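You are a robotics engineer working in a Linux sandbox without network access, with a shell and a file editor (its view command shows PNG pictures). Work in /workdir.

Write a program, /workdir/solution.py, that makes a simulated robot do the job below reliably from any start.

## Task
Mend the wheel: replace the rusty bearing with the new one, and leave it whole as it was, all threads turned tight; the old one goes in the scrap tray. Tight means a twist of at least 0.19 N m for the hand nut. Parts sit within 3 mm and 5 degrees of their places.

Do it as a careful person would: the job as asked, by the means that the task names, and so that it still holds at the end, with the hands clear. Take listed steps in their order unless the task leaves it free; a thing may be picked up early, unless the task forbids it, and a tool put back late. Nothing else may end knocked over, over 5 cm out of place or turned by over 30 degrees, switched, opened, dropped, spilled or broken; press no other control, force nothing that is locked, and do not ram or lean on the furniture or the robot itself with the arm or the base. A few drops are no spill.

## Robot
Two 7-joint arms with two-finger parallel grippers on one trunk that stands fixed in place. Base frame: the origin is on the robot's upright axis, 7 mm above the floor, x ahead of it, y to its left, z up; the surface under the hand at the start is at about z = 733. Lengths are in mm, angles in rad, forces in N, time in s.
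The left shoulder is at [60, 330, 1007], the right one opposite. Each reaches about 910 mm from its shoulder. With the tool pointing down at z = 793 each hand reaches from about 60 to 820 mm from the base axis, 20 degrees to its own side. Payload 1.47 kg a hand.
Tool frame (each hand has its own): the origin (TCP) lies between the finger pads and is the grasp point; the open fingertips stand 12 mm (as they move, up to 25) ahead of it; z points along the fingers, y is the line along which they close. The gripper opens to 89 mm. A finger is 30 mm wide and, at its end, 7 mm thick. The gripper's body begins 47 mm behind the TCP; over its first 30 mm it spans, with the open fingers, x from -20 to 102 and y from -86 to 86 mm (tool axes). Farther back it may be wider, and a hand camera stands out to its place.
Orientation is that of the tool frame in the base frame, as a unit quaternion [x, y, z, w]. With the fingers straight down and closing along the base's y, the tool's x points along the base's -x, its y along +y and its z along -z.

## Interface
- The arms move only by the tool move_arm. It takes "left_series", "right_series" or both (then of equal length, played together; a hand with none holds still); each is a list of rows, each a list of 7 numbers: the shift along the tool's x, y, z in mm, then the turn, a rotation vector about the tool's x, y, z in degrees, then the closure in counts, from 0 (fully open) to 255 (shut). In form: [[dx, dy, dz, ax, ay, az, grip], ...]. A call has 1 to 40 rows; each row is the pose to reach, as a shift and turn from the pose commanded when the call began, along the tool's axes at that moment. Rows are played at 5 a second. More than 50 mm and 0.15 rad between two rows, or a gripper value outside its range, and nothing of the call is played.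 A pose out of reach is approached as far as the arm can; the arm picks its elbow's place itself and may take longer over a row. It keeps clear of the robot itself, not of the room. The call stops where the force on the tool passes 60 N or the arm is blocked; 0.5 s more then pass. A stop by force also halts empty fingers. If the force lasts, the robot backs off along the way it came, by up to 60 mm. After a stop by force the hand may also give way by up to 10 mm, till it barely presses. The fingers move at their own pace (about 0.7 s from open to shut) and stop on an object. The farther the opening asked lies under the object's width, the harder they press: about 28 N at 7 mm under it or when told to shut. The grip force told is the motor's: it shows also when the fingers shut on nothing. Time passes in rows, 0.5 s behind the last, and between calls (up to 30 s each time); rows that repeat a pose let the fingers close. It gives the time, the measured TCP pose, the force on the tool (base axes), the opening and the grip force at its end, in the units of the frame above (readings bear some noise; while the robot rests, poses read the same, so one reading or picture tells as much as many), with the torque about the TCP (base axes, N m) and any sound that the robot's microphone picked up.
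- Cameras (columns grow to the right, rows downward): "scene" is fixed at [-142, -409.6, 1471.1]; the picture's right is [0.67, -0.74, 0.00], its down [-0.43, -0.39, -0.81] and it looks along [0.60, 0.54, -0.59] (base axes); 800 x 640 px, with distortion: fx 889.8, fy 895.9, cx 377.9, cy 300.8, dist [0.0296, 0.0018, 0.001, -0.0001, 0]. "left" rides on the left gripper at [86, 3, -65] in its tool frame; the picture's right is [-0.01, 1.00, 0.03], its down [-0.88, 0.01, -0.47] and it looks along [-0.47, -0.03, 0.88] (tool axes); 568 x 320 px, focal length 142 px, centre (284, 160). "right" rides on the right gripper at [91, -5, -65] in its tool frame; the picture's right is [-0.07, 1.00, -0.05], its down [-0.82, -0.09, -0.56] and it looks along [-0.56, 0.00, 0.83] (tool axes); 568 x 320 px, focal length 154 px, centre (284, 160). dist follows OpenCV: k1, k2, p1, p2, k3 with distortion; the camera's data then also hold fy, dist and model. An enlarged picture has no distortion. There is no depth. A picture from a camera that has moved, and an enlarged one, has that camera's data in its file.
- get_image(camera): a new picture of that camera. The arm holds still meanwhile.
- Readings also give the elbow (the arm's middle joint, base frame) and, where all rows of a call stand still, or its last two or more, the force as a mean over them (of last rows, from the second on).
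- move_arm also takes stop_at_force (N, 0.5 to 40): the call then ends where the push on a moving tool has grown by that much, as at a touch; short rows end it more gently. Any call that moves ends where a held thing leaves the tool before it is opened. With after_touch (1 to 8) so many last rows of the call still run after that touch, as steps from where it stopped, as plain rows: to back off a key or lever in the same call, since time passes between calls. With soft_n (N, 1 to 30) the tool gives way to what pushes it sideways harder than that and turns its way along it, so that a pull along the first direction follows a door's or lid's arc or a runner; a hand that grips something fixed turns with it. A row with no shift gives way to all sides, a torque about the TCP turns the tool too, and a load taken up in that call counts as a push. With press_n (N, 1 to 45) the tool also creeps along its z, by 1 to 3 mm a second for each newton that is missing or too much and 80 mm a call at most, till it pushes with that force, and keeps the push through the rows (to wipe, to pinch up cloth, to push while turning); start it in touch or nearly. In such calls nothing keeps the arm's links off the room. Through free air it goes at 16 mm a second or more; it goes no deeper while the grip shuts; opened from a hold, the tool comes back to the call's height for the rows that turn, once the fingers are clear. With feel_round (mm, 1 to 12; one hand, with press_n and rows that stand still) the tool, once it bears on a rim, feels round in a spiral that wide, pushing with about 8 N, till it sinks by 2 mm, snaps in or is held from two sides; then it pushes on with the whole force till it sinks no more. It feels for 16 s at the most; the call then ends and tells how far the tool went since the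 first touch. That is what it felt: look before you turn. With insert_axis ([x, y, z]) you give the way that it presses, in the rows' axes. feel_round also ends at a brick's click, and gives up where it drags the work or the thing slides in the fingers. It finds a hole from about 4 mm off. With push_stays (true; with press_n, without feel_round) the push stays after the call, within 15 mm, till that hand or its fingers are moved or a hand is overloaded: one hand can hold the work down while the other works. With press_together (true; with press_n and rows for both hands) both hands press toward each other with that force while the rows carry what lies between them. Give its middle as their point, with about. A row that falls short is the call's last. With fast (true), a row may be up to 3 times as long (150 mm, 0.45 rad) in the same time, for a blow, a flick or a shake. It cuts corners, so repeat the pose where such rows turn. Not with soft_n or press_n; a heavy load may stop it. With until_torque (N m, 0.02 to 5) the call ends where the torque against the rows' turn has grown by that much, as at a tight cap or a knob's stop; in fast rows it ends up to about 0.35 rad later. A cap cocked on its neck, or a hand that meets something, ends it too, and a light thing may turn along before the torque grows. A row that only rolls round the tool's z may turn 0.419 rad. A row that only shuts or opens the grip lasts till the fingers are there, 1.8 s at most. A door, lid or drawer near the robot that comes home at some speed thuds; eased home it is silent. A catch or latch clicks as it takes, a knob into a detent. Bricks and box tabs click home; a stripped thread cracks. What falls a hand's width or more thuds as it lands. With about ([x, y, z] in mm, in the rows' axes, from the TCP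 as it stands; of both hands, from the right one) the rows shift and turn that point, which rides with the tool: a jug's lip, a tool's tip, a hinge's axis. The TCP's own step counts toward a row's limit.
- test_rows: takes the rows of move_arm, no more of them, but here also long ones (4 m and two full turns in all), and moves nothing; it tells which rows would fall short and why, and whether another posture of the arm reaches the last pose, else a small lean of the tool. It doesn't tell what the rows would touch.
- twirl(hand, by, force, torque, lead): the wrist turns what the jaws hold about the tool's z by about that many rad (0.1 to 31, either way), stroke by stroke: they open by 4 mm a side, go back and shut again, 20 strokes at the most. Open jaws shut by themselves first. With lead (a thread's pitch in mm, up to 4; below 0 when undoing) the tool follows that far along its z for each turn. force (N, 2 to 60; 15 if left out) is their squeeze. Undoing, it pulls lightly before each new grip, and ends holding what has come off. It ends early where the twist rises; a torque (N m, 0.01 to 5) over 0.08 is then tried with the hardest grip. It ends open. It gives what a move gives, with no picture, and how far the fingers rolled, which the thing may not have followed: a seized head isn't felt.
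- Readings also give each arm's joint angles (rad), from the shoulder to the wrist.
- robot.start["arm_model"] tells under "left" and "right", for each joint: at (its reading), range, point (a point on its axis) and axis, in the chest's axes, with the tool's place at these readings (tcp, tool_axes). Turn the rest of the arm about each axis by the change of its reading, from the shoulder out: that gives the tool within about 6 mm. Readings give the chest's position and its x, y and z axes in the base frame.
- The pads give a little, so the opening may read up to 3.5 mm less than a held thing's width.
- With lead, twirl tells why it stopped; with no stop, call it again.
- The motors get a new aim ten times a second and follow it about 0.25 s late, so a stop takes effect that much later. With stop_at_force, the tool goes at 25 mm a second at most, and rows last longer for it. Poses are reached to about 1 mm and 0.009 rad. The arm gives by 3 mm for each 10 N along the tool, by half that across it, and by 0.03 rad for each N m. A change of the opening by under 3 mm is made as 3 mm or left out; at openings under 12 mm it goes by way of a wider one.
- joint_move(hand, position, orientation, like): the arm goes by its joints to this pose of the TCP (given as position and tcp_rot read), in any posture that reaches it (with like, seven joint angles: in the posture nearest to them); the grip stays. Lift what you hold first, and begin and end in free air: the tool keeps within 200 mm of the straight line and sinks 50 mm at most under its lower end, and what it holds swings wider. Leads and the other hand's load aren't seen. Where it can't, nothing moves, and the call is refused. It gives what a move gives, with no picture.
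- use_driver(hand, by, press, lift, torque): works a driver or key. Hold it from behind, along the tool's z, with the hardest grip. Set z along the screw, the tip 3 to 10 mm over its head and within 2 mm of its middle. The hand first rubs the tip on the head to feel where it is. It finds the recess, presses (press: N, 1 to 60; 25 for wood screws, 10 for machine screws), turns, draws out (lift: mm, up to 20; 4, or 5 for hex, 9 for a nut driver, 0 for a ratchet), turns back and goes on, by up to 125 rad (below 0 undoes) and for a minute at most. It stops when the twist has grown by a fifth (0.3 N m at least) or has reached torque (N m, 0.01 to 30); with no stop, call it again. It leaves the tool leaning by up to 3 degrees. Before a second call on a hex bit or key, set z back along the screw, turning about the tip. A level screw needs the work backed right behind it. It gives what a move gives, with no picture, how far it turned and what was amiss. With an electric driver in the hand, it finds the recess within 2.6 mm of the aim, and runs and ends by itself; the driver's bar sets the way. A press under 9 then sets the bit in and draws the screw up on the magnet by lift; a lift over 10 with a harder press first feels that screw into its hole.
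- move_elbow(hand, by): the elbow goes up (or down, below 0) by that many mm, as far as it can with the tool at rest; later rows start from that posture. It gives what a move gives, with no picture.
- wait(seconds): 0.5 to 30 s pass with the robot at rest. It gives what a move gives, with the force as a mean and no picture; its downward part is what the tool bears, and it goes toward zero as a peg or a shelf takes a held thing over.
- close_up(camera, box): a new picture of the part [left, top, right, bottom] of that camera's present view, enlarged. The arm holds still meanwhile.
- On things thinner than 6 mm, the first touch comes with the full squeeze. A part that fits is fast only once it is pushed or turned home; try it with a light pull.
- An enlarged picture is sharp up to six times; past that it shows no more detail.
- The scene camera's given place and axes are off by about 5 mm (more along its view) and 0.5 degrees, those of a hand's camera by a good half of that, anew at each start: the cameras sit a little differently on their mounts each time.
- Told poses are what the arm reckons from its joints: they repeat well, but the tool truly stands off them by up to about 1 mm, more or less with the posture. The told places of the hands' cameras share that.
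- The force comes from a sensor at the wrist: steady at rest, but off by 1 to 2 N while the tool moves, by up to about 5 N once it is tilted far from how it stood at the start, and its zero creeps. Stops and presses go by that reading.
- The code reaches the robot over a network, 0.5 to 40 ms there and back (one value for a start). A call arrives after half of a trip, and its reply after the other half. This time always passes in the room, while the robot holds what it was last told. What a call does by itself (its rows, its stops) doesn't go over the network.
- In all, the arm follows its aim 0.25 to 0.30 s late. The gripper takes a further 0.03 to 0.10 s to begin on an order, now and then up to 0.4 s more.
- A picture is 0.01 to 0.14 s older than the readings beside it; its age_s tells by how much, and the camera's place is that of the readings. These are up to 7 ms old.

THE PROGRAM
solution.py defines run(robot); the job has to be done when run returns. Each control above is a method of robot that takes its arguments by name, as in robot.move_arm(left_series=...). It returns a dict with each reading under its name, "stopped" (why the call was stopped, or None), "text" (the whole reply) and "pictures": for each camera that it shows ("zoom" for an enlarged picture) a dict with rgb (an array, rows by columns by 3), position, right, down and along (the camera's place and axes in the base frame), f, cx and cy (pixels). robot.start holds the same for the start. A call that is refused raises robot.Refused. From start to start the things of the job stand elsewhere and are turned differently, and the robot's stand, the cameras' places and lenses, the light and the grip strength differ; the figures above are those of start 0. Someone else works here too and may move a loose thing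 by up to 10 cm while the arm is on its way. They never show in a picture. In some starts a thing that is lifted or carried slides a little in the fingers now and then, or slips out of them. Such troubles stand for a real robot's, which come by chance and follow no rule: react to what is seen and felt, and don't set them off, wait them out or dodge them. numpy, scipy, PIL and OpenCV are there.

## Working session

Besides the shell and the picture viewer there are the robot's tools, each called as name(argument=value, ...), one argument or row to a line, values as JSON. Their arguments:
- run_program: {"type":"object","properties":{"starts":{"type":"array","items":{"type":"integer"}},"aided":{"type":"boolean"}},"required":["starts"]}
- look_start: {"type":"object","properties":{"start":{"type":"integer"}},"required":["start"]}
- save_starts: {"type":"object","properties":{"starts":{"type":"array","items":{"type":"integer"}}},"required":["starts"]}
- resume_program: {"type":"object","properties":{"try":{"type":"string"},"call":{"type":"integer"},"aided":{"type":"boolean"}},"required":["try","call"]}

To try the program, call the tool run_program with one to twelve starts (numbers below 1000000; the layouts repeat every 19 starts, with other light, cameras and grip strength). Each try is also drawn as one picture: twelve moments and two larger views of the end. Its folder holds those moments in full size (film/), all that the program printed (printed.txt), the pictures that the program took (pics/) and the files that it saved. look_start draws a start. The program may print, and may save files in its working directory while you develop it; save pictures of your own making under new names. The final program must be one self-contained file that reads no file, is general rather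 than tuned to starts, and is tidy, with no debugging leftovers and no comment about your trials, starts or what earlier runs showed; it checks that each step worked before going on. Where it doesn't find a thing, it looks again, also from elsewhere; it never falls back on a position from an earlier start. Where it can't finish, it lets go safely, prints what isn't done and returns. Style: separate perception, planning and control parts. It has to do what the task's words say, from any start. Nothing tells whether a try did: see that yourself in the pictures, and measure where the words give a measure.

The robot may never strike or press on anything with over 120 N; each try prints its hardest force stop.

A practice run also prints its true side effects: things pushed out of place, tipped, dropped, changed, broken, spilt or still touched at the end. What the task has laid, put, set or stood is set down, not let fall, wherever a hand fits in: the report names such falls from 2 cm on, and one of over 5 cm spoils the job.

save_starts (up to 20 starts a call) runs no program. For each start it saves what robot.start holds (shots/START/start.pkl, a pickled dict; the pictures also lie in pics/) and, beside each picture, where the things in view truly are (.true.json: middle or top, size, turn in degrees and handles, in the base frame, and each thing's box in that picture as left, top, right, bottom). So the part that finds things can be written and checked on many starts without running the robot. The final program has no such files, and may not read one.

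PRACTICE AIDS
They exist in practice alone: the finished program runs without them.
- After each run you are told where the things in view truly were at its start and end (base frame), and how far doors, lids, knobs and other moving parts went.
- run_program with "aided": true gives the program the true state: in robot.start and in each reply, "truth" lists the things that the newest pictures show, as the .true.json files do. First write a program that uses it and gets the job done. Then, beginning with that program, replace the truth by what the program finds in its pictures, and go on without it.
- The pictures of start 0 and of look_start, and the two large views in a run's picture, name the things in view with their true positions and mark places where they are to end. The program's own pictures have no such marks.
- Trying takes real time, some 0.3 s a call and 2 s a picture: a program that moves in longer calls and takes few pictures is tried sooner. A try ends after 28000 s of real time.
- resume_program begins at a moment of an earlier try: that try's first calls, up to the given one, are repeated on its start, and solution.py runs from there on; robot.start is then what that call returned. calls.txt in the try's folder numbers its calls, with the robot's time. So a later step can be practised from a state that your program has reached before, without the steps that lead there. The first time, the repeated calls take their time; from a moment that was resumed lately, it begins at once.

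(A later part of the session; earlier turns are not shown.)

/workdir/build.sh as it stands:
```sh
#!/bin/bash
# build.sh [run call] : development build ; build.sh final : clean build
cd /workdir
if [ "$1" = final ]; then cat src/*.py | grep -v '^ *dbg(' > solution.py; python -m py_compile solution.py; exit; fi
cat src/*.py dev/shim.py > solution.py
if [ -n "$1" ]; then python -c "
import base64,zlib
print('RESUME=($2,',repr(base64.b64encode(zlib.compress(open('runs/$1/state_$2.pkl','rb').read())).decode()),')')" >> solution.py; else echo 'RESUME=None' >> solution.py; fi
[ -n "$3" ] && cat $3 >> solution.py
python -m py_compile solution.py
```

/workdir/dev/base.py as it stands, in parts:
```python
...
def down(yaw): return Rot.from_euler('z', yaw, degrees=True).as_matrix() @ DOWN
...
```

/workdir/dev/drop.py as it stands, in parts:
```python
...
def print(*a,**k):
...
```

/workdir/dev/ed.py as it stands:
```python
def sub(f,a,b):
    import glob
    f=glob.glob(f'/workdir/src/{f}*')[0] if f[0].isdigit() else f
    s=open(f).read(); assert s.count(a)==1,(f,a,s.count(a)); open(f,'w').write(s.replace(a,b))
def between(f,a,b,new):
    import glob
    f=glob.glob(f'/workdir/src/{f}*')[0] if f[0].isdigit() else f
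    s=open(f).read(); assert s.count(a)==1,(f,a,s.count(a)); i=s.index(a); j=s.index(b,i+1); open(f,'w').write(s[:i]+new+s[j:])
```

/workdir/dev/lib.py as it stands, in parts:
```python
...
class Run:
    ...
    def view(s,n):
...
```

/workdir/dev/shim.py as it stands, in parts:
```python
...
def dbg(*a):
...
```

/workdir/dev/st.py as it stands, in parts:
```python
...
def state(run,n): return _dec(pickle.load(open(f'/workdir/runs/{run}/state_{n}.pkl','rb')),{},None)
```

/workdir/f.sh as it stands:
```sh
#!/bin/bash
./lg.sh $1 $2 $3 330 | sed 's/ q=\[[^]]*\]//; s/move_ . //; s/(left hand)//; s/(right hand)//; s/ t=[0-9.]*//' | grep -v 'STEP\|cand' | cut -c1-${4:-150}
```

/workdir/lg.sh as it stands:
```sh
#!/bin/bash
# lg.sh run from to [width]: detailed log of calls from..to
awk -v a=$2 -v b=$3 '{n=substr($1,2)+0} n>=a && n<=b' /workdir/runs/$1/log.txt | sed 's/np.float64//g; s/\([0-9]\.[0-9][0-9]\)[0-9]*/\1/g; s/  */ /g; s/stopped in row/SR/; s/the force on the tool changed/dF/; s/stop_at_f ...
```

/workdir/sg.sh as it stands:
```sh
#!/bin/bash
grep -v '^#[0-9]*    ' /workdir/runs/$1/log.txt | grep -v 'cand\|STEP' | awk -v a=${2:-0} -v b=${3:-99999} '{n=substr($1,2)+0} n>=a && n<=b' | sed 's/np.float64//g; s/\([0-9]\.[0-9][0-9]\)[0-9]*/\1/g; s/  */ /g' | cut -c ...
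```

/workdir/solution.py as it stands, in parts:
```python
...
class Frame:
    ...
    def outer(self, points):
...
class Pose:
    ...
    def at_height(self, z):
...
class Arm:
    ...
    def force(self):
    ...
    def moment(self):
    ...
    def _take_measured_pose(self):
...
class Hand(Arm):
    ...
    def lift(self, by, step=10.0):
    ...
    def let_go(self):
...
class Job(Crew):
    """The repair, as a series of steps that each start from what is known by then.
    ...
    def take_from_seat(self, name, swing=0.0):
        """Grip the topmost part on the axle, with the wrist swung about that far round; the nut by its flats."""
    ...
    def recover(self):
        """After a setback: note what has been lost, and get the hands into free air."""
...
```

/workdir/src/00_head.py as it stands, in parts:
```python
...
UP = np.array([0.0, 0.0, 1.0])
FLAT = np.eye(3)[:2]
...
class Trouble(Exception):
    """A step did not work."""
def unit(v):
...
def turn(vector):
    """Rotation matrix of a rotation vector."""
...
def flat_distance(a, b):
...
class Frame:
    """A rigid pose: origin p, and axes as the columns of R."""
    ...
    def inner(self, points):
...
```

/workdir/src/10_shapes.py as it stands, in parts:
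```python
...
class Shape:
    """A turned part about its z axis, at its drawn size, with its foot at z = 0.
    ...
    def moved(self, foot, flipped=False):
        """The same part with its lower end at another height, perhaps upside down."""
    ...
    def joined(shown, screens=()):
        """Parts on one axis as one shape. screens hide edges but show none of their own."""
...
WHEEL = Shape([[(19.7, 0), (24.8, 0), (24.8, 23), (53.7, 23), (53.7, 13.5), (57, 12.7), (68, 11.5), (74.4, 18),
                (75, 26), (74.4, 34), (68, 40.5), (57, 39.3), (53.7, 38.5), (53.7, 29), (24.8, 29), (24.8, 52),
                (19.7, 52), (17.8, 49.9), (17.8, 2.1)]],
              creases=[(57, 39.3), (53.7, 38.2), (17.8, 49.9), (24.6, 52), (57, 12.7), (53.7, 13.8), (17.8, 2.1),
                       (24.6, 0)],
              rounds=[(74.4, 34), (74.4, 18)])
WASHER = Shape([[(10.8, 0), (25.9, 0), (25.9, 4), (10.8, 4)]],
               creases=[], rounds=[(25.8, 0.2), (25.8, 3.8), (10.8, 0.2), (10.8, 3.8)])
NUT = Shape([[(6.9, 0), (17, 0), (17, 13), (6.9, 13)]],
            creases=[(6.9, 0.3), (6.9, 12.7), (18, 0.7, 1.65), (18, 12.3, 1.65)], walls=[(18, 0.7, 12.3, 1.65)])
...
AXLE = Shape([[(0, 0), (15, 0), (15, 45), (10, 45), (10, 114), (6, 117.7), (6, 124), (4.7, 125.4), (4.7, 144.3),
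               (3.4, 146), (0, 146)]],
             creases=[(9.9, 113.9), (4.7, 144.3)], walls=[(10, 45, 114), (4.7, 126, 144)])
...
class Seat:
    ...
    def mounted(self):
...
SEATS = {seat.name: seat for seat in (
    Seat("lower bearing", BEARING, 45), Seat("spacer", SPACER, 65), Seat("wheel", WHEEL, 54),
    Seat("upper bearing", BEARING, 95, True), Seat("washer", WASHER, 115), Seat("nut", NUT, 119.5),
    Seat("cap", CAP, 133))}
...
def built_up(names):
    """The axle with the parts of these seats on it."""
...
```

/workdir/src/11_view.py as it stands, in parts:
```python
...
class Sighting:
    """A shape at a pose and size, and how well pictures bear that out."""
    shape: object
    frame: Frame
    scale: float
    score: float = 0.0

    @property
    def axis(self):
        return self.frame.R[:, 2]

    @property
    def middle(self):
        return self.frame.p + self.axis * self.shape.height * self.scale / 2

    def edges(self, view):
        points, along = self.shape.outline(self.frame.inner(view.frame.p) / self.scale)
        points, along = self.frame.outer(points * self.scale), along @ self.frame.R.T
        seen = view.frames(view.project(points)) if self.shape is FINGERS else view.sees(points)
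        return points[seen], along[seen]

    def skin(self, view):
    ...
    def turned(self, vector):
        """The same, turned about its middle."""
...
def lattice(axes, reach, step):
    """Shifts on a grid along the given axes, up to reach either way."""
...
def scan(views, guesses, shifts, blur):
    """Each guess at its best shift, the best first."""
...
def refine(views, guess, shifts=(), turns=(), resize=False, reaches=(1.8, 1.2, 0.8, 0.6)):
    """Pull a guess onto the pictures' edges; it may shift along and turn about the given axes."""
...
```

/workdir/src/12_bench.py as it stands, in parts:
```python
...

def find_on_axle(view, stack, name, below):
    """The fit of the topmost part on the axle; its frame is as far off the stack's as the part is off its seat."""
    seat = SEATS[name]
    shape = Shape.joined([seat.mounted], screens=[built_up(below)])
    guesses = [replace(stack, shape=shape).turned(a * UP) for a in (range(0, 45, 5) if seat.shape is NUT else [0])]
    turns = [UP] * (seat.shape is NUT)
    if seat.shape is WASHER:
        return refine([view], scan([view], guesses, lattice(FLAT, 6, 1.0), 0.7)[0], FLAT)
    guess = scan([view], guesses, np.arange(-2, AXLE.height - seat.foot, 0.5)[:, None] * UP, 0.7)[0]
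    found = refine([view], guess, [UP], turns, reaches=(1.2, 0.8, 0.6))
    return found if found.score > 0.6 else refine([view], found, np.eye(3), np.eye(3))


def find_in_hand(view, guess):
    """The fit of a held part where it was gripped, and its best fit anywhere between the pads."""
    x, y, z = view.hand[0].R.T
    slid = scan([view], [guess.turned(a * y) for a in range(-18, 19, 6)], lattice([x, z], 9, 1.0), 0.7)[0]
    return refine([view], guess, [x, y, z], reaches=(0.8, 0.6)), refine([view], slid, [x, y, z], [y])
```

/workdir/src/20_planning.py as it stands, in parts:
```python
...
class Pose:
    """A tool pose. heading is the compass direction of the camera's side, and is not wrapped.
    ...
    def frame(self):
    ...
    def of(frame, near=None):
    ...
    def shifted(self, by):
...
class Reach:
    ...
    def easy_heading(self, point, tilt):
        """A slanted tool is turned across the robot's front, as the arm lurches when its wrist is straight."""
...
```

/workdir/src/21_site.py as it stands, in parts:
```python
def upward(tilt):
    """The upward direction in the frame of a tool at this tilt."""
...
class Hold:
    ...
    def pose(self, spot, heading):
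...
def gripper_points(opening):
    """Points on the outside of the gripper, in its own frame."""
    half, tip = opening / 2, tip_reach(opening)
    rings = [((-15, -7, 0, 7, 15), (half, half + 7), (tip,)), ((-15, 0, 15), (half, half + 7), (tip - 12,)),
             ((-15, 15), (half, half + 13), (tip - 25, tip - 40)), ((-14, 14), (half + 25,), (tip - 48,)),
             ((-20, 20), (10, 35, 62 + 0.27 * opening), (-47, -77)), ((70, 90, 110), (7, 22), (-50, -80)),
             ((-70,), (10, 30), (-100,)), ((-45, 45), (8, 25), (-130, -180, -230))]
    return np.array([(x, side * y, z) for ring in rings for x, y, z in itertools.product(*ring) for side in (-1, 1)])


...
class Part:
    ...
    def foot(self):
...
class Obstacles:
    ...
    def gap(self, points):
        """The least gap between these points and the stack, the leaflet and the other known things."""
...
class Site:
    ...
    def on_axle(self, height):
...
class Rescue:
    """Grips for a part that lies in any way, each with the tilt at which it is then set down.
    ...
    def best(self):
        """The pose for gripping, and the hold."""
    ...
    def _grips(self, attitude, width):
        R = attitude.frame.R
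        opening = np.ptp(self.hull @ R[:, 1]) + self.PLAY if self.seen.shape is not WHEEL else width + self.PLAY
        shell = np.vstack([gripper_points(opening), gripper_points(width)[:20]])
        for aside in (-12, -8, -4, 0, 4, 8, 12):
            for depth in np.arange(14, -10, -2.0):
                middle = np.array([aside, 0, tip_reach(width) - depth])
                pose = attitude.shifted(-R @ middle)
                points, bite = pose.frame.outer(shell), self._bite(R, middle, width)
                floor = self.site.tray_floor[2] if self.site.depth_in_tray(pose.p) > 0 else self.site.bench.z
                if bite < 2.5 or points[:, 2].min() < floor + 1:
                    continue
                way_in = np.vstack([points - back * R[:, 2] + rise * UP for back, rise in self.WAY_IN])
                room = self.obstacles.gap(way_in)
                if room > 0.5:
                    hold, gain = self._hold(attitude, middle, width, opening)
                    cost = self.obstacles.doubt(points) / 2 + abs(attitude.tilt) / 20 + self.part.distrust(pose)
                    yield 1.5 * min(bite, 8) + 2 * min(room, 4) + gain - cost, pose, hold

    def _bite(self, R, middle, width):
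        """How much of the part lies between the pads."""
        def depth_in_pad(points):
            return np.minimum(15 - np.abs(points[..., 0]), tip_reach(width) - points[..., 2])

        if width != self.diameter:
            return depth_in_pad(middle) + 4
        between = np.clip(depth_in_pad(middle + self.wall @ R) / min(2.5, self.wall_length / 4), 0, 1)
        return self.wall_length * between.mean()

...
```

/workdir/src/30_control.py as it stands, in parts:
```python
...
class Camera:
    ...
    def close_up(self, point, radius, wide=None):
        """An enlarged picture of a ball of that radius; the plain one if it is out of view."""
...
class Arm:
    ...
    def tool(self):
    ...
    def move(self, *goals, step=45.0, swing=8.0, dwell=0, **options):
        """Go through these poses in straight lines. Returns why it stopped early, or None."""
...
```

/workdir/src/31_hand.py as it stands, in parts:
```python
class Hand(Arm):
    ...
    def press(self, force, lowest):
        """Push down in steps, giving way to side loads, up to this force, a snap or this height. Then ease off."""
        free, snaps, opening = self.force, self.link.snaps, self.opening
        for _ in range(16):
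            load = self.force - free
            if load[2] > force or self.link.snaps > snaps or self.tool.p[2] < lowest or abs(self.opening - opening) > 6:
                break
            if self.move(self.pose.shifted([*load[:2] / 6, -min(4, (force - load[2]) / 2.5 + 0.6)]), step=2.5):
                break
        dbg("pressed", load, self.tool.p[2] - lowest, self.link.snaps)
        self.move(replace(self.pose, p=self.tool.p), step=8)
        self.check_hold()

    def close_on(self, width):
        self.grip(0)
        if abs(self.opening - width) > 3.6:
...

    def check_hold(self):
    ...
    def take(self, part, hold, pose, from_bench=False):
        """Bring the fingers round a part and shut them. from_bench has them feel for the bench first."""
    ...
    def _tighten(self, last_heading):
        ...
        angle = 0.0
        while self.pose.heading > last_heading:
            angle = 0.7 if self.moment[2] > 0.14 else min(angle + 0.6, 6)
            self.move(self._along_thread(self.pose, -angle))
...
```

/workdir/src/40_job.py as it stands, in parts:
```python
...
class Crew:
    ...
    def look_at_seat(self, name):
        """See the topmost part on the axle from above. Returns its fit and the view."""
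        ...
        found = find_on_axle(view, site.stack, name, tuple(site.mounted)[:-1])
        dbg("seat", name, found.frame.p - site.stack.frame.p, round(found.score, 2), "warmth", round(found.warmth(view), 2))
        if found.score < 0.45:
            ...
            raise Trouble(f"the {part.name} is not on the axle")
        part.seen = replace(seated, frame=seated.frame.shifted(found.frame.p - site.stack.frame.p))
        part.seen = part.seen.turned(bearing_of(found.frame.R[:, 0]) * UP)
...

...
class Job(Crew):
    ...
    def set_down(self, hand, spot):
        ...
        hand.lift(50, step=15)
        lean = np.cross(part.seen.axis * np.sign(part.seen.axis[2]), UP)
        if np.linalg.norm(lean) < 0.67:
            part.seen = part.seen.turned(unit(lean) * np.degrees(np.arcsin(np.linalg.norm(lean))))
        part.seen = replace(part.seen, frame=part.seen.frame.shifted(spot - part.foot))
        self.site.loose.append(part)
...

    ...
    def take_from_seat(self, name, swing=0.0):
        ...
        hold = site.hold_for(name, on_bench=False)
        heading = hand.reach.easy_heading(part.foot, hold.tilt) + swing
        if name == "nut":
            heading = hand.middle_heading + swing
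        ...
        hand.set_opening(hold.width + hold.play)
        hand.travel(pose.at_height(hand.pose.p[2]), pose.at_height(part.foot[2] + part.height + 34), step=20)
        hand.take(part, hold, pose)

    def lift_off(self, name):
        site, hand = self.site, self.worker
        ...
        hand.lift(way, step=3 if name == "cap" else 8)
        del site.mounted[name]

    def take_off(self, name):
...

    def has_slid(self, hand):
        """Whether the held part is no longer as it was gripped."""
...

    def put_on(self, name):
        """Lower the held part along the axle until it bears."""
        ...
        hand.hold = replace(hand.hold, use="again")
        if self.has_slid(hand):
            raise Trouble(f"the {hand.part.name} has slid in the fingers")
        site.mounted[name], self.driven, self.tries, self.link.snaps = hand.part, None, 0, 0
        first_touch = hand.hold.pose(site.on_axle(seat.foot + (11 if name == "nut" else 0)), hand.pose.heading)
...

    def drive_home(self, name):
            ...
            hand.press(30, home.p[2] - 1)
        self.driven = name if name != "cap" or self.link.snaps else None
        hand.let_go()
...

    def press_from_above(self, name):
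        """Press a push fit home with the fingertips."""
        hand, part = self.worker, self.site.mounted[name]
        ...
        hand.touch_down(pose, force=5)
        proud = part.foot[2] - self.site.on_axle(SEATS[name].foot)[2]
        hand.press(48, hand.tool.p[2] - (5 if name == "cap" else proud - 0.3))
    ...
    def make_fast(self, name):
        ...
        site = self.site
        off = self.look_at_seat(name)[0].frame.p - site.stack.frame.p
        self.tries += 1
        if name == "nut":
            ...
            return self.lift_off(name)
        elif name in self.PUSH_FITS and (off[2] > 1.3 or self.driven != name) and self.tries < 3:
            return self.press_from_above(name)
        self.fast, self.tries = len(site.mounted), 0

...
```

```bash
cd /workdir; cat > /tmp/e.py <<'E'
exec(open('/workdir/dev/ed.py').read())
between('12','def find_on_axle','def find_in_hand','''def find_on_axle(view, stack, name, below):
    """The fit of the topmost part on the axle, with its frame at the part's lower end. The wheel may be cocked."""
    seat = SEATS[name]
    shape = Shape.joined([seat.mounted], screens=[built_up(below)]).moved(-seat.foot)
    seated = Sighting(shape, stack.frame.shifted(seat.foot * stack.scale * UP), stack.scale)
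    if seat.shape is WASHER:
        return refine([view], scan([view], [seated], lattice(FLAT, 6, 1.0), 0.7)[0], FLAT)
    axes, reach, step = {NUT: ([UP], 20, 5), WHEEL: (FLAT, 6, 2)}.get(seat.shape, (FLAT[:0], 0, 1))
    guesses = [replace(seated, frame=Frame(seated.frame.p, turn(vector))) for vector in lattice(axes, reach, step)]
    guess = scan([view], guesses, np.arange(-2, AXLE.height - seat.foot, 0.5)[:, None] * UP, 0.7)[0]
    found = refine([view], guess, [UP], axes, reaches=(1.2, 0.8, 0.6))
    return found if found.score > 0.6 else refine([view], found, np.eye(3), np.eye(3))


''')
sub('40','''        dbg("seat", name, found.frame.p - site.stack.frame.p, round''','''        off = found.frame.p - site.on_axle(SEATS[name].foot)
        dbg("seat", name, off, "lean", round(found.lean, 1), round''')
sub('40','seated.frame.shifted(found.frame.p - site.stack.frame.p))','seated.frame.shifted(off))')
sub('11','''    @property
    def middle(self):''','''    @property
    def lean(self):
        """The angle between the axis and the vertical, whichever end is up."""
        return float(np.degrees(np.arccos(min(abs(self.axis[2]), 1))))

    @property
    def middle(self):''')
between('40','''        lean = np.cross(part.seen.axis''','''        part.seen = replace(part.seen, frame=part.seen.frame.shifted(spot''','''        if part.seen.lean < 42:
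            part.seen = part.seen.turned(unit(np.cross(part.seen.axis * part.seen.axis[2], UP)) * part.seen.lean)
''')
sub('40','''        off = self.look_at_seat(name)[0].frame.p - site.stack.frame.p
''','''        found = self.look_at_seat(name)[0]
        off, cocked = found.frame.p - site.on_axle(SEATS[name].foot), name == "wheel" and found.lean > 1.5
''')
sub('40','''        elif name in self.PUSH_FITS and (off[2] > 1.3 or self.driven != name) and self.tries < 3:
            return self.press_from_above(name)
''','''        elif name in self.PUSH_FITS and (off[2] > 1.3 or cocked or self.driven != name) and self.tries < 3:
            return self.press_from_above(name, 5 if cocked or name == "cap" else off[2] - 0.3)
''')
sub('40','''    def press_from_above(self, name):
        """Press a push fit home with the fingertips."""''','''    def press_from_above(self, name, depth):
        """Press a push fit home with the fingertips, by this depth at most."""''')
between('40','''        proud = part.foot[2]''','''        self.driven = name if''','''        hand.press(48, hand.tool.p[2] - depth)
''')
between('31','''        """Push down in steps''','''    def close_on''','''        """Push down in steps, up to this force, a snap or this height, and ease off again.

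        The arm bends under the load, so each step also takes back the drift and lean that this has caused.
        """
        free, snaps, opening, first = self.force, self.link.snaps, self.opening, self.pose
        start, aside = Pose.of(self.tool, near=first), np.zeros(2)
        for _ in range(16):
            load, now = self.force - free, Pose.of(self.tool, near=first)
            if load[2] > force or self.link.snaps > snaps or now.p[2] < lowest or abs(self.opening - opening) > 6:
                break
            aside = 0.4 * aside + load[:2] / 7 + (start.p - now.p)[:2]
            goal = self.pose.shifted([*aside, -min(3.5, (force - load[2]) / 2.5 + 0.6)])
            if self.move(replace(goal, tilt=goal.tilt + start.tilt - now.tilt), step=2.5):
                break
        dbg("pressed", load, self.tool.p[2] - lowest, self.link.snaps)
        self.move(replace(first, p=self.tool.p), step=8)
        self.check_hold()

''')
sub('31','angle = 0.7 if','angle = 0.55 if')
sub('21','''((-45, 45), (8, 25), (-130, -180, -230))]''','''((-45, 45), (8, 25), (-130, -180, -230)), ((-9, 0, 9), (2,), (-47,))]''')
sub('21','''            for depth in np.arange(14, -10, -2.0):
''','''            for depth in np.arange(14, -10, -2.0) - 18 * (self.seen.shape is WHEEL):
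''')
sub('21','''                if bite < 2.5 or points[:, 2].min() < floor + 1:
                    continue
''','''                if bite < 2.5 or points[:, 2].min() < floor + 1 or self._meets_part(points[:-20]):
                    continue
''')
sub('21','''    def _bite(self''','''    def _meets_part(self, points):
        return self.seen.shape.gap(self.seen.frame.inner(points) / self.seen.scale).min() < 1.5

    def _bite(self''')
# slide along the fingers
between('40','''    def has_slid''','''    def put_on''','''    def look_in_hand(self, hand):
        """Make sure that the held part is still as it was gripped, and allow for its having slid straight down."""
        guess = replace(hand.part.seen, frame=hand.tool @ hand.carried)
        kept, slid = find_in_hand(hand.camera.close_up(guess.middle, guess.shape.radius + 12), guess)
        lean = np.degrees(np.arccos(min(slid.axis @ guess.axis, 1)))
        dbg("held", hand.part.name, round(kept.score, 2), round(slid.score, 2), (slid.middle - guess.middle) @ hand.tool.R, round(lean, 1))
        if slid.score > kept.score + 0.15:
            sunk = guess.middle[2] - slid.middle[2]
            if flat_distance(slid.middle, guess.middle) > 2.5 or lean > 5 or sunk > 6:
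                raise Trouble(f"the {hand.part.name} has slid in the fingers")
            hand.hold = replace(hand.hold, foot=hand.hold.foot - max(sunk, 0) * upward(hand.hold.tilt))

''')
sub('40','''        if self.has_slid(hand):
            raise Trouble(f"the {hand.part.name} has slid in the fingers")
''','''        self.look_in_hand(hand)
''')
# vary the heading after a failed lift
sub('40','''        heading = hand.reach.easy_heading(part.foot, hold.tilt) + swing
''','''        heading = hand.reach.easy_heading(part.foot, hold.tilt) + swing + (0, 15, -15)[len(part.missed) % 3]
''')
sub('40','''part.height + 34), step=20)
        hand.take(part, hold, pose)
''','''part.height + 34), step=20)
        part.missed.append(pose)
        hand.take(part, hold, pose)
''')
sub('40','''        del site.mounted[name]
''','''        site.mounted.pop(name).missed = []
''')
E
python /tmp/e.py; cat > /tmp/a.py <<'E'
exec(open('/workdir/dev/fb.py').read())
import re,time,collections
out=collections.defaultdict(list)
for d in sorted(glob.glob('/workdir/runs/02[47]*')):
    r=d.split('/')[-1]; R=Run(r); sts=sorted(int(f.split('_')[-1][:-4]) for f in glob.glob(R.d+'state_*.pkl'))
    for l in open(R.d+'log.txt'):
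        m=re.match(r'#(\d+) seat ([a-z ]+) \[(.*)\] (\S+)',l)
        if not m: continue
        n=int(m[1]); j=state(r,max(s for s in sts if s<n)); name=m[2]; old=np.array(m[3].split(),float)
        f=find_on_axle(R.view(n),j.site.stack,name,tuple(j.site.mounted)[:-1]); off=f.frame.p-j.site.on_axle(SEATS[name].foot)
        if name=='wheel': out[r].append(f'{old[2]:.1f}/{m[4]} -> {off[2]:.1f} {f.lean:.1f}deg {f.score:.2f}')
        elif np.abs(off-old).max()>0.4 or abs(f.score-float(m[4]))>0.05: print(r,n,name,old,m[4],off,f.score)
for k,v in out.items(): print(k,v)
j=state('027_start105',367+0) if 0 else None
R=Run('027_start105'); sts=sorted(int(f.split('_')[-1][:-4]) for f in glob.glob(R.d+'state_*.pkl')); j=state('027_start105',min(s for s in sts if s>381))
p=[p for p in j.site.loose if p.name=='wheel'][0]
for h in j.hands: print(Rescue(j.site,h.reach,p,40).best())
E
python /tmp/a.py
```

```text
024_start25 155 washer [0.22 0.65 0.  ] 0.93 [0.27 0.65 0.  ] 0.7908989412216859
024_start25 332 washer [0.43 0.3  0.  ] 0.92 [0.43 0.29 0.  ] 0.7846719227927564
024_start26 156 washer [ 0.29 -0.17  0.  ] 0.93 [ 0.29 -0.2   0.  ] 0.8078219755131122
024_start27 171 washer [0.2  0.06 0.  ] 0.95 [0.18 0.09 0.  ] 0.8736193300724294
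024_start27 255 washer [0.05 0.26 0.  ] 0.93 [-0.01  0.31  0.  ] 0.8370338798872816
024_start33 183 washer [-0.    0.17  0.  ] 0.93 [-0.01  0.15  0.  ] 0.854024091091935
024_start34 171 washer [ 0.06 -0.06  0.  ] 0.92 [ 0.07 -0.06  0.  ] 0.8356470751707025
024_start34 357 washer [0.46 0.85 0.  ] 0.92 [0.43 0.81 0.  ] 0.8179405309035829
024_start37 161 washer [ 0.36 -0.12  0.  ] 0.94 [ 0.35 -0.12  0.  ] 0.8378209231246335
024_start37 248 washer [ 1.09 -0.28  0.  ] 0.88 [ 1.11 -0.32  0.  ] 0.8238214845002044
027_start100 174 washer [ 0.4  -0.19  0.  ] 0.92 [ 0.42 -0.19  0.  ] 0.7891490547296828
027_start100 260 washer [-0.12 -0.42  0.  ] 0.93 [-0.16 -0.41  0.  ] 0.822099822134255
027_start101 160 washer [ 0.25 -0.    0.  ] 0.92 [0.22 0.   0.  ] 0.8278991181564382
027_start101 335 washer [ 0.33 -0.45  0.  ] 0.92 [ 0.3  -0.41  0.  ] 0.8336124246715442
027_start102 152 washer [0.45 0.11 0.  ] 0.94 [0.44 0.12 0.  ] 0.8196605135588271
027_start102 346 washer [0.49 0.43 0.  ] 0.93 [0.47 0.44 0.  ] 0.7974779796355147
027_start103 168 washer [0.06 0.04 0.  ] 0.9 [0.05 0.05 0.  ] 0.7581106092620771
027_start103 249 washer [-0.09 -1.09  0.  ] 0.89 [-0.1 -1.1  0. ] 0.7780407630062847
027_start104 176 washer [ 0.48 -0.55  0.  ] 0.92 [ 0.45 -0.5   0.  ] 0.8174882397926778
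027_start104 374 washer [ 0.74 -0.61  0.  ] 0.89 [ 0.75 -0.58  0.  ] 0.8101627553958288
027_start105 169 washer [0.53 0.22 0.  ] 0.92 [0.52 0.22 0.  ] 0.7955942198710014
027_start106 167 washer [ 0.15 -0.28  0.  ] 0.91 [ 0.15 -0.28  0.  ] 0.801582874423698
027_start106 252 washer [-0.37  0.02  0.  ] 0.9 [-0.54 -0.09  0.  ] 0.8178645855569404
027_start107 151 washer [ 0.18 -0.05  0.  ] 0.94 [ 0.15 -0.04  0.  ] 0.8178942277587131
027_start108 181 washer [0.17 0.04 0.  ] 0.92 [0.17 0.01 0.  ] 0.8318669582664414
027_start108 281 washer [0.31 0.98 0.  ] 0.92 [0.31 0.97 0.  ] 0.8047869912895419
027_start109 187 washer [-0.14  0.28  0.  ] 0.89 [-0.14  0.25  0.  ] 0.8053834882534417
027_start109 272 washer [0.74 0.86 0.  ] 0.84 [0.72 0.84 0.  ] 0.780142815142096
027_start110 165 washer [-0.07  0.15  0.  ] 0.94 [-0.08  0.13  0.  ] 0.8650656928017321
027_start110 370 washer [ 1.18 -0.26  0.  ] 0.94 [ 1.17 -0.26  0.  ] 0.8750410085925951
027_start111 149 washer [ 0.06 -0.29  0.  ] 0.94 [ 0.04 -0.31  0.  ] 0.8060791913599706
027_start111 256 washer [-0.25 -0.01  0.  ] 0.93 [-0.25  0.01  0.  ] 0.8249276025193576
024_start25 ['0.2/0.83 -> 0.3 0.5deg 0.84', '-1.1/0.71 -> -0.7 1.5deg 0.83']
024_start26 ['-0.1/0.88 -> -0.0 0.3deg 0.88', '2.2/0.64 -> 2.0 5.0deg 0.85', '1.4/0.67 -> 1.1 4.0deg 0.88', '0.6/0.67 -> 0.3 2.6deg 0.89']
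024_start34 ['-0.1/0.85 -> -0.1 0.4deg 0.85', '-0.2/0.85 -> -0.1 0.4deg 0.85']
027_start101 ['0.3/0.85 -> 0.4 0.1deg 0.85', '-0.3/0.86 -> -0.2 0.2deg 0.85']
027_start102 ['-0.3/0.88 -> -0.2 0.5deg 0.89', '2.4/0.61 -> 1.9 2.7deg 0.84', '-0.1/0.79 -> -0.0 1.1deg 0.84']
027_start104 ['-0.1/0.88 -> -0.1 0.3deg 0.87', '-0.5/0.84 -> -0.4 0.6deg 0.86']
027_start105 ['0.1/0.85 -> 0.1 0.0deg 0.85', '14.6/0.37 -> 1.7 4.5deg 0.83']
027_start110 ['-0.1/0.88 -> -0.0 0.5deg 0.88', '-0.4/0.86 -> -0.4 0.5deg 0.86']
(Pose(p=array([564.07, -13.44, 848.93]), heading=67.45829890619649, tilt=0, roll=0.0), Hold(use='rescue', foot=array([-13.69,   0.  ,  55.31]), tilt=np.float64(3.6694179161127836), width=np.float64(48.0032792982559), play=np.float64(9.0), sag=9.0, regrip=()))
(Pose(p=array([564.07, -13.44, 848.93]), heading=67.45829890619646, tilt=0, roll=0.0), Hold(use='rescue', foot=array([-13.69,   0.  ,  55.31]), tilt=np.float64(3.669417916112785), width=np.float64(48.0032792982559), play=np.float64(9.0), sag=9.0, regrip=()))
```

```bash
cd /workdir; ./build.sh
```

```text
(no output)
```

run_program(
  starts=[105,26,114,117,118,120],
)

```text
start 105: the program ran to its end; ended at 766 s after 576 calls; force stops 1, the hardest at 60 N; side effects: none; picture: runs/028_start105/film.png
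truly, at the start (base frame, mm): bearing middle [499.0, -149.0, 751.0], turned -61.0 degrees; tyred wheel middle [558.0, -26.0, 819.0], turned -90.0 degrees; bearing middle [558.0, -26.0, 843.0], turned -90.0 degrees; thrust washer middle [558.0, -26.0, 854.0], turned -90.0 degrees; hand nut middle [558.0, -26.0, 863.0], turned -90.0 degrees; axle cap middle [558.0, -26.0, 880.0], turned -90.0 degrees; scrap tray top [378.0, -201.0, 745.0], turned 172.0 degrees; wood block middle [410.0, 59.0, 748.0], turned -49.0 degrees; scrap tray middle [378.0, -201.0, 757.0], turned 172.0 degrees
truly, at the end (base frame, mm): bearing middle [558.0, -26.0, 794.0], turned -81.0 degrees; tyred wheel middle [558.0, -26.0, 819.0], turned -90.0 degrees; bearing middle [558.0, -26.0, 843.0], turned -90.0 degrees; thrust washer middle [559.0, -25.0, 854.0], turned -90.0 degrees; hand nut middle [558.0, -26.0, 863.0], turned -49.0 degrees; axle cap middle [558.0, -26.0, 880.0], turned -87.0 degrees; rusty bearing middle [380.0, -202.0, 755.0], turned -104.0 degrees; scrap tray top [378.0, -201.0, 745.0], turned 172.0 degrees; touch-up caddy middle [527.0, 477.0, 766.0], turned -64.0 degrees; scrap tray middle [378.0, -201.0, 757.0], turned 172.0 degrees
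! right  7 (right hand): the held thing left the tool; the comma
! right  7 (right hand): the force on the tool passed its limit 
! right  6 (right hand): the held thing left the tool; the comma
! right  8 (right hand): the held thing left the tool; the comma
! right  6 (right hand): the held thing left the tool; the comma
! right  7 (right hand): the held thing left the tool; the comma
! right  5 (right hand): the held thing left the tool; the comma
The wheel is mended.

start 26: the program ran to its end; ended at 656 s after 495 calls; force stops 0; side effects: none; picture: runs/028_start26/film.png
truly, at the start (base frame, mm): bearing middle [362.0, -114.0, 747.0], turned -168.0 degrees; tyred wheel middle [483.0, 36.0, 812.0], turned -92.0 degrees; bearing middle [483.0, 36.0, 835.0], turned -92.0 degrees; thrust washer middle [483.0, 36.0, 846.0], turned -92.0 degrees; hand nut middle [483.0, 36.0, 855.0], turned -92.0 degrees; axle cap middle [483.0, 36.0, 871.0], turned -92.0 degrees; scrap tray top [483.0, -96.0, 742.0], turned 13.0 degrees; scrap tray middle [483.0, -96.0, 754.0], turned 13.0 degrees; wood block middle [385.0, 209.0, 745.0], turned -74.0 degrees; light switch rocker middle [841.0, -191.0, 1191.0], turned to 7.0 degrees (shut -7.0, open 7.0)
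truly, at the end (base frame, mm): tyred wheel middle [483.0, 35.0, 812.0], turned -92.0 degrees; bearing middle [483.0, 35.0, 836.0], turned -85.0 degrees; thrust washer middle [483.0, 36.0, 847.0], turned -93.0 degrees; hand nut middle [483.0, 36.0, 855.0], turned -88.0 degrees; axle cap middle [483.0, 36.0, 871.0], turned -95.0 degrees; rusty bearing middle [487.0, -96.0, 751.0], turned -111.0 degrees; scrap tray top [483.0, -96.0, 742.0], turned 13.0 degrees; touch-up caddy middle [402.0, 495.0, 763.0], turned -94.0 degrees; wood block middle [385.0, 209.0, 745.0], turned -74.0 degrees
truly, parts that move: light switch rocker turns from -7 (shut) to 7 (open) degrees: 7 at the start, 7 to 7 on the way, 7 at the end
! left  2 (left hand): the held thing left the tool; the command
The wheel is mended.

start 114: the program ran to its end; ended at 563 s after 444 calls; force stops 0; side effects: none; picture: runs/028_start114/film.png
truly, at the start (base frame, mm): bearing middle [311.0, -7.0, 743.0], turned 160.0 degrees; tyred wheel middle [492.0, 56.0, 812.0], turned -91.0 degrees; bearing middle [492.0, 56.0, 836.0], turned -91.0 degrees; thrust washer middle [492.0, 56.0, 848.0], turned -91.0 degrees; hand nut middle [492.0, 56.0, 857.0], turned -91.0 degrees; axle cap middle [492.0, 56.0, 874.0], turned -91.0 degrees; scrap tray top [447.0, -78.0, 737.0], turned -22.0 degrees; wood block middle [397.0, 133.0, 741.0], turned -122.0 degrees; scrap tray middle [447.0, -78.0, 749.0], turned -22.0 degrees
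truly, at the end (base frame, mm): tyred wheel middle [493.0, 56.0, 812.0], turned -91.0 degrees; bearing middle [492.0, 56.0, 836.0], turned -91.0 degrees; thrust washer middle [493.0, 56.0, 848.0], turned -91.0 degrees; hand nut middle [492.0, 56.0, 857.0], turned 147.0 degrees; axle cap middle [492.0, 56.0, 874.0], turned -92.0 degrees; rusty bearing middle [446.0, -74.0, 747.0], turned -134.0 degrees; scrap tray top [447.0, -79.0, 737.0], turned -22.0 degrees; touch-up caddy middle [431.0, 512.0, 759.0], turned -91.0 degrees
The wheel is mended.

start 117: the program ran to its end; ended at 609 s after 473 calls; force stops 0; side effects: none; picture: runs/028_start117/film.png
truly, at the start (base frame, mm): bearing middle [390.0, -25.0, 742.0], turned 157.0 degrees; tyred wheel middle [613.0, 33.0, 809.0], turned -133.0 degrees; bearing middle [613.0, 33.0, 833.0], turned -133.0 degrees; thrust washer middle [613.0, 33.0, 844.0], turned -133.0 degrees; hand nut middle [613.0, 33.0, 854.0], turned 49.0 degrees; axle cap middle [613.0, 33.0, 870.0], turned -133.0 degrees; scrap tray top [516.0, 100.0, 736.0], turned -51.0 degrees; scrap tray middle [516.0, 100.0, 748.0], turned -51.0 degrees; leaflet middle [784.0, -116.0, 868.0], turned -117.0 degrees
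truly, at the end (base frame, mm): tyred wheel middle [613.0, 33.0, 809.0], turned -133.0 degrees; bearing middle [613.0, 33.0, 833.0], turned -132.0 degrees; thrust washer middle [613.0, 32.0, 845.0], turned -133.0 degrees; hand nut middle [613.0, 33.0, 853.0], turned 58.0 degrees; axle cap middle [613.0, 33.0, 870.0], turned -132.0 degrees; rusty bearing middle [514.0, 98.0, 746.0], turned -142.0 degrees; scrap tray top [516.0, 100.0, 736.0], turned -51.0 degrees; door middle [288.0, -913.0, 991.0], turned to 0.0 degrees (shut 0.0, open 100.0)
truly, parts that move: door turns from 0 (shut) to 100 (open) degrees: 0 at the start, 0 to 0 on the way, 0 at the end
The wheel is mended.

start 118: the program ran to its end; ended at 602 s after 472 calls; force stops 0; side effects: none; picture: runs/028_start118/film.png
truly, at the start (base frame, mm): bearing middle [658.0, -30.0, 756.0], turned 81.0 degrees; tyred wheel middle [542.0, 52.0, 825.0], turned -92.0 degrees; bearing middle [542.0, 52.0, 849.0], turned -92.0 degrees; thrust washer middle [542.0, 52.0, 861.0], turned -92.0 degrees; hand nut middle [542.0, 52.0, 870.0], turned -92.0 degrees; axle cap middle [542.0, 52.0, 887.0], turned -92.0 degrees; scrap tray top [408.0, 23.0, 750.0], turned 142.0 degrees; wood block middle [445.0, 209.0, 754.0], turned -132.0 degrees; scrap tray middle [408.0, 23.0, 761.0], turned 142.0 degrees
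truly, at the end (base frame, mm): tyred wheel middle [543.0, 52.0, 825.0], turned -98.0 degrees; bearing middle [543.0, 52.0, 850.0], turned -93.0 degrees; thrust washer middle [543.0, 52.0, 862.0], turned -92.0 degrees; hand nut middle [542.0, 52.0, 870.0], turned -37.0 degrees; axle cap middle [542.0, 52.0, 887.0], turned -92.0 degrees; rusty bearing middle [408.0, 22.0, 760.0], turned -146.0 degrees; scrap tray top [408.0, 22.0, 750.0], turned 142.0 degrees; touch-up caddy middle [494.0, 545.0, 769.0], turned -120.0 degrees; wood block middle [445.0, 209.0, 754.0], turned -132.0 degrees
truly, parts that move: light switch rocker turns from -7 (shut) to 7 (open) degrees: 7 at the start, 7 to 7 on the way, 7 at the end
! left  6 (left hand): the held thing left the tool; the command
! left  6 (left hand): the held thing left the tool; the command
The wheel is mended.

start 120: the program ran to its end; ended at 654 s after 491 calls; force stops 0; side effects: none; picture: runs/028_start120/film.png
truly, at the start (base frame, mm): bearing middle [512.0, 58.0, 752.0], turned 39.0 degrees; tyred wheel middle [690.0, 72.0, 820.0], turned -89.0 degrees; bearing middle [690.0, 72.0, 844.0], turned -89.0 degrees; thrust washer middle [690.0, 72.0, 856.0], turned -89.0 degrees; hand nut middle [690.0, 72.0, 865.0], turned 47.0 degrees; axle cap middle [690.0, 72.0, 881.0], turned -89.0 degrees; scrap tray top [720.0, -71.0, 746.0], turned -26.0 degrees; wood block middle [612.0, 163.0, 750.0], turned -144.0 degrees
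truly, at the end (base frame, mm): tyred wheel middle [690.0, 73.0, 820.0], turned -92.0 degrees; bearing middle [690.0, 72.0, 844.0], turned -90.0 degrees; thrust washer middle [690.0, 72.0, 856.0], turned -90.0 degrees; hand nut middle [690.0, 72.0, 864.0], turned 46.0 degrees; axle cap middle [690.0, 72.0, 881.0], turned 92.0 degrees; rusty bearing middle [717.0, -77.0, 756.0], turned -69.0 degrees; scrap tray top [720.0, -71.0, 746.0], turned -26.0 degrees
! fingers shut to 0 mm, not 25
! cap is not where it seemed to be
The wheel is mended.
```

```bash
cd /workdir; ./f.sh 028_start105 215 330 190 | grep -v 'TROUBLE\|wait' | grep -A1 'seat\|o=4[23]' | grep -v '^--\|o=5[5-7]' | cut -c1-165 | head -34; for s in 26 118; do ./sg.sh 028_start$s | grep -B2 TROUBLE | cut -c1-100; done; grep -h "seat wheel" runs/028*/log.txt | cut -c1-70|tr -s ' '| awk 'NR%2==0'; grep -h "SR\|left the tool" runs/02[4-8]*/log.txt | grep 'move_.*tl=\(39\|40\).*left the tool' | wc -l;  grep -l 'move_.*tl=\(39\|40\).*left the tool' runs/0[12]*/log.txt
```

```text
#221 seat lower bearing [0. 0. 0.34] lean 0.0 0.84 warmth 0.87
#225 p=[558.2 -29.3 811.5] h=91.6 tl=39.9 F=[0.4,0.2,0.3] Mz=-0.05 o=42.5 
#226 p=[558.1 -30.9 857.5] h=91.2 tl=39.6 F=[1.8,-0.4,-1.8] Mz=0.37 o=19.2 ['SR 7 : the held thing left the tool']
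#232 seat lower bearing [ 0. 0. 14.8] lean 0.0 0.82 warmth 0.91
#245 seat lower bearing [ 0. 0. 20.36] lean 0.0 0.79 warmth 0.89
#256 seat lower bearing [ 0. 0. 21.28] lean 0.0 0.8 warmth 0.88
#260 p=[557.9 -29.8 832.5] h=91.3 tl=39.9 F=[1.1,0.5,0.6] Mz=0.23 o=42.5 
#261 p=[558.2 -28.9 889.4] h=91.6 tl=39.9 F=[0.9,1.1,1.0] Mz=-0.03 o=11.1 ['SR 8 : the held thing left the tool']
#267 seat lower bearing [ 0. 0. 43.76] lean 0.0 0.83 warmth 0.9
#278 seat lower bearing [ 0. 0. 43.71] lean 0.0 0.78 warmth 0.9
#289 seat lower bearing [ 0. 0. 58.64] lean 0.0 0.82 warmth 0.91
#293 p=[558.3 -29.7 870.3] h=91.4 tl=40.0 F=[-0.1,0.0,1.2] Mz=0.16 o=42.5 
#294 p=[558.6 -29.5 905.1] h=91.2 tl=39.9 F=[2.1,1.8,0.5] Mz=-0.08 o=9.2 ['SR 5 : the held thing left the tool']
#300 seat lower bearing [ 0. 0. 58.96] lean 0.0 0.83 warmth 0.9
#323 p=[ 500.8 -152.9 769.6] h=112.3 tl=40.2 F=[1.0,0.5,0.5] Mz=0.1 o=42.2 
#324 p=[ 500. -153.4 799.4] h=112.3 tl=40.2 F=[1.1,0.5,-0.4] Mz=0.1 o=42.2 
#325 p=[558. -29. 919.9] h=91.4 tl=40.1 F=[0.9,0.7,0.1] Mz=0.07 o=42.2 
#327 held new bearing 0.83 0.82 [-0.08 -0.05 0.05] 0.5
#328 p=[558.4 -29.3 878.6] h=91.4 tl=40.1 F=[0.7,0.0,0.0] Mz=0.06 o=42.2 {'saf': 5} ['SR 2 : dF']
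#328 put on lower bearing 65.20
#329 p=[558.8 -30.4 811.9] h=91.1 tl=41.7 F=[0.3,0.3,0.9] Mz=0.06 o=42.2 {'press_n': 10,'feel_round': 5,'insert_axis': [-0.64,-0.00,0.76]} ['the right tool went sinc
#330 p=[558.8 -30.5 811.9] h=91.1 tl=41.7 F=[0.5,0.2,0.9] Mz=0.05 o=42.2 {'saf': 5} ['SR 3 : dF']
#330 put on lower bearing -1.49
#291 seat wheel [0. 0. 0.96] lean 1.8 0.88 warmth 0.04
#303 pressed [-3.1 3.6 35.6] -2.19 0
#305 TROUBLE the left arm did not get there: stopped in row 2 (left hand): the held thing left the t
#194 set down spacer [ 531.2 -138.43 745.8 ] -44.81
#201 seat lower bearing [0. 0. 0.19] lean 0.0 0.79 warmth 0.87
#206 TROUBLE the left arm did not get there: stopped in row 6 (left hand): the held thing left the t
--
#227 tray [407.41 22.95 775.8 ] [0. 0. 0.] 101 0.91
#232 standing new bearing [658.24 -30.22 755.66] [0.72 0.24 0. ] 1.00 0.89 warmth 0.09
#239 TROUBLE the left arm did not get there: stopped in row 6 (left hand): the held thing left the t
#377 seat wheel [0. 0. 0.] lean 0.4 0.86 warmth -0.11
#298 seat wheel [0. 0. 0.19] lean 0.4 0.85 warmth 0.02
#302 seat wheel [0. 0. 0.7] lean 0.8 0.81 warmth 0.07
#314 seat wheel [ 0. 0. -0.32] lean 0.5 0.86 warmth 0.02
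#286 seat wheel [0. 0. 0.78] lean 0.4 0.83 warmth 0.08
#291 seat wheel [0. 0. 0.96] lean 1.8 0.88 warmth 0.04
11
runs/016_start4/log.txt
runs/023_start26/log.txt
runs/027_start105/log.txt
runs/028_start105/log.txt
runs/028_start118/log.txt
```

```bash
cd /workdir; cat > dev/jam.py <<'E'
# ---- dev: study of the lower bearing's jam ----
_to=Job.take_off
def _take_off(self,name):
    if name!='lower bearing': return _to(self,name)
    hand,site=self.worker,self.site
    def st(): P=Pose.of(hand.tool,hand.pose); R=turn(P.heading*UP); return np.round((hand.tool.outer(hand.hold.foot)-site.on_axle(45))@R,1), round(P.tilt,1), round(np.degrees(hand.tool.R[2,1]),1), np.round(hand.force@R,1), np.round(hand.moment@R,2), hand.opening
    for way in ['steps','stop','soft','plain']*3:
        try:
            self.look_at_seat(name); site.mounted[name].missed=[]; self.take_from_seat(name); p0=hand.pose
            dbg('JAM',way,'grip',*st())
            if way=='steps':
                for i in range(12):
                    r=hand.move(hand.pose.shifted(5*UP)); dbg('JAM   ',*st())
                    if r or hand.force[2]<-12: break
            elif way=='stop': r=hand.move(p0.shifted(60*UP),step=5,stop_at_force=8)
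            elif way=='soft': r=hand.move(p0.shifted(60*UP),step=5,soft_n=2); hand._take_measured_pose()
            else: r=hand.move(p0.shifted(60*UP),step=8)
            dbg('JAM',way,'end ',*st(),str(r)[30:70])
            if hand.has_hold:
                r=hand.move(hand.pose.at_height(hand.hold.pose(site.on_axle(45),0).p[2]),step=5,stop_at_force=15); dbg('JAM',way,'down',*st())
            hand.let_go(); hand.lift(30)
        except Trouble as e:
            dbg('JAM trouble',e); self.recover()
    raise SystemExit
Job.take_off=_take_off
E
./build.sh; cat dev/jam.py >> solution.py
```

```text
(no output)
```

run_program(
  starts=[105,118],
)

```text
start 105: the program ran to its end; ended at 495 s after 362 calls; force stops 0; side effects: the hand isn't clear of hub worn; picture: runs/029_start105/film.png
truly, at the start (base frame, mm): bearing middle [499.0, -149.0, 751.0], turned -61.0 degrees; tyred wheel middle [558.0, -26.0, 819.0], turned -90.0 degrees; bearing middle [558.0, -26.0, 843.0], turned -90.0 degrees; thrust washer middle [558.0, -26.0, 854.0], turned -90.0 degrees; hand nut middle [558.0, -26.0, 863.0], turned -90.0 degrees; axle cap middle [558.0, -26.0, 880.0], turned -90.0 degrees; scrap tray top [378.0, -201.0, 745.0], turned 172.0 degrees; wood block middle [410.0, 59.0, 748.0], turned -49.0 degrees; scrap tray middle [378.0, -201.0, 757.0], turned 172.0 degrees
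truly, at the end (base frame, mm): bearing middle [499.0, -149.0, 751.0], turned -61.0 degrees; brass spacer middle [447.0, -106.0, 756.0], turned -61.0 degrees; tyred wheel middle [537.0, 154.0, 766.0], turned -76.0 degrees; bearing middle [377.0, -86.0, 751.0], turned -74.0 degrees; thrust washer middle [397.0, 154.0, 743.0], turned -66.0 degrees; hand nut middle [566.0, -186.0, 748.0], turned -21.0 degrees; axle cap middle [437.0, -47.0, 751.0], turned 46.0 degrees; rusty bearing middle [558.0, -25.0, 794.0], turned -96.0 degrees; scrap tray top [378.0, -201.0, 745.0], turned 172.0 degrees; wood block middle [410.0, 59.0, 748.0], turned -49.0 degrees; leaflet middle [760.0, 40.0, 877.0], turned -96.0 degrees; scrap tray middle [378.0, -201.0, 757.0], turned 172.0 degrees; touch-up caddy middle [527.0, 477.0, 766.0], turned -64.0 degrees

start 118: the program ran to its end; ended at 692 s after 635 calls; force stops 0; side effects: none; picture: runs/029_start118/film.png
truly, at the start (base frame, mm): bearing middle [658.0, -30.0, 756.0], turned 81.0 degrees; tyred wheel middle [542.0, 52.0, 825.0], turned -92.0 degrees; bearing middle [542.0, 52.0, 849.0], turned -92.0 degrees; thrust washer middle [542.0, 52.0, 861.0], turned -92.0 degrees; hand nut middle [542.0, 52.0, 870.0], turned -92.0 degrees; axle cap middle [542.0, 52.0, 887.0], turned -92.0 degrees; scrap tray top [408.0, 23.0, 750.0], turned 142.0 degrees; wood block middle [445.0, 209.0, 754.0], turned -132.0 degrees; scrap tray middle [408.0, 23.0, 761.0], turned 142.0 degrees
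truly, at the end (base frame, mm): bearing middle [658.0, -30.0, 756.0], turned 81.0 degrees; brass spacer middle [531.0, -139.0, 760.0], turned -107.0 degrees; tyred wheel middle [612.0, 231.0, 771.0], turned -72.0 degrees; bearing middle [382.0, 161.0, 756.0], turned -60.0 degrees; thrust washer middle [451.0, -119.0, 748.0], turned -111.0 degrees; hand nut middle [582.0, -89.0, 752.0], turned -151.0 degrees; axle cap middle [512.0, -69.0, 756.0], turned -144.0 degrees; rusty bearing middle [661.0, 81.0, 756.0], turned -178.0 degrees; scrap tray top [408.0, 23.0, 750.0], turned 142.0 degrees; touch-up caddy middle [494.0, 545.0, 769.0], turned -120.0 degrees; wood block middle [445.0, 209.0, 754.0], turned -132.0 degrees
truly, parts that move: light switch rocker turns from -7 (shut) to 7 (open) degrees: 7 at the start, 7 to 7 on the way, 7 at the end
Setback: 'lower bearing'
! fingers shut to 17 mm, not 43
Setback: None
Setback: None
Setback: None
Setback: None
Setback: None
Setback: None
Setback: None
Setback: None
Setback: None
Setback: None
Setback: None
Setback: None
Setback: None
Setback: None
Setback: None
Setback: None
Setback: None
Setback: None
Setback: None
Setback: None
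Setback: None
Setback: None
Setback: None
Not done: the rusty bearing is not in the scrap tray; the new be
```

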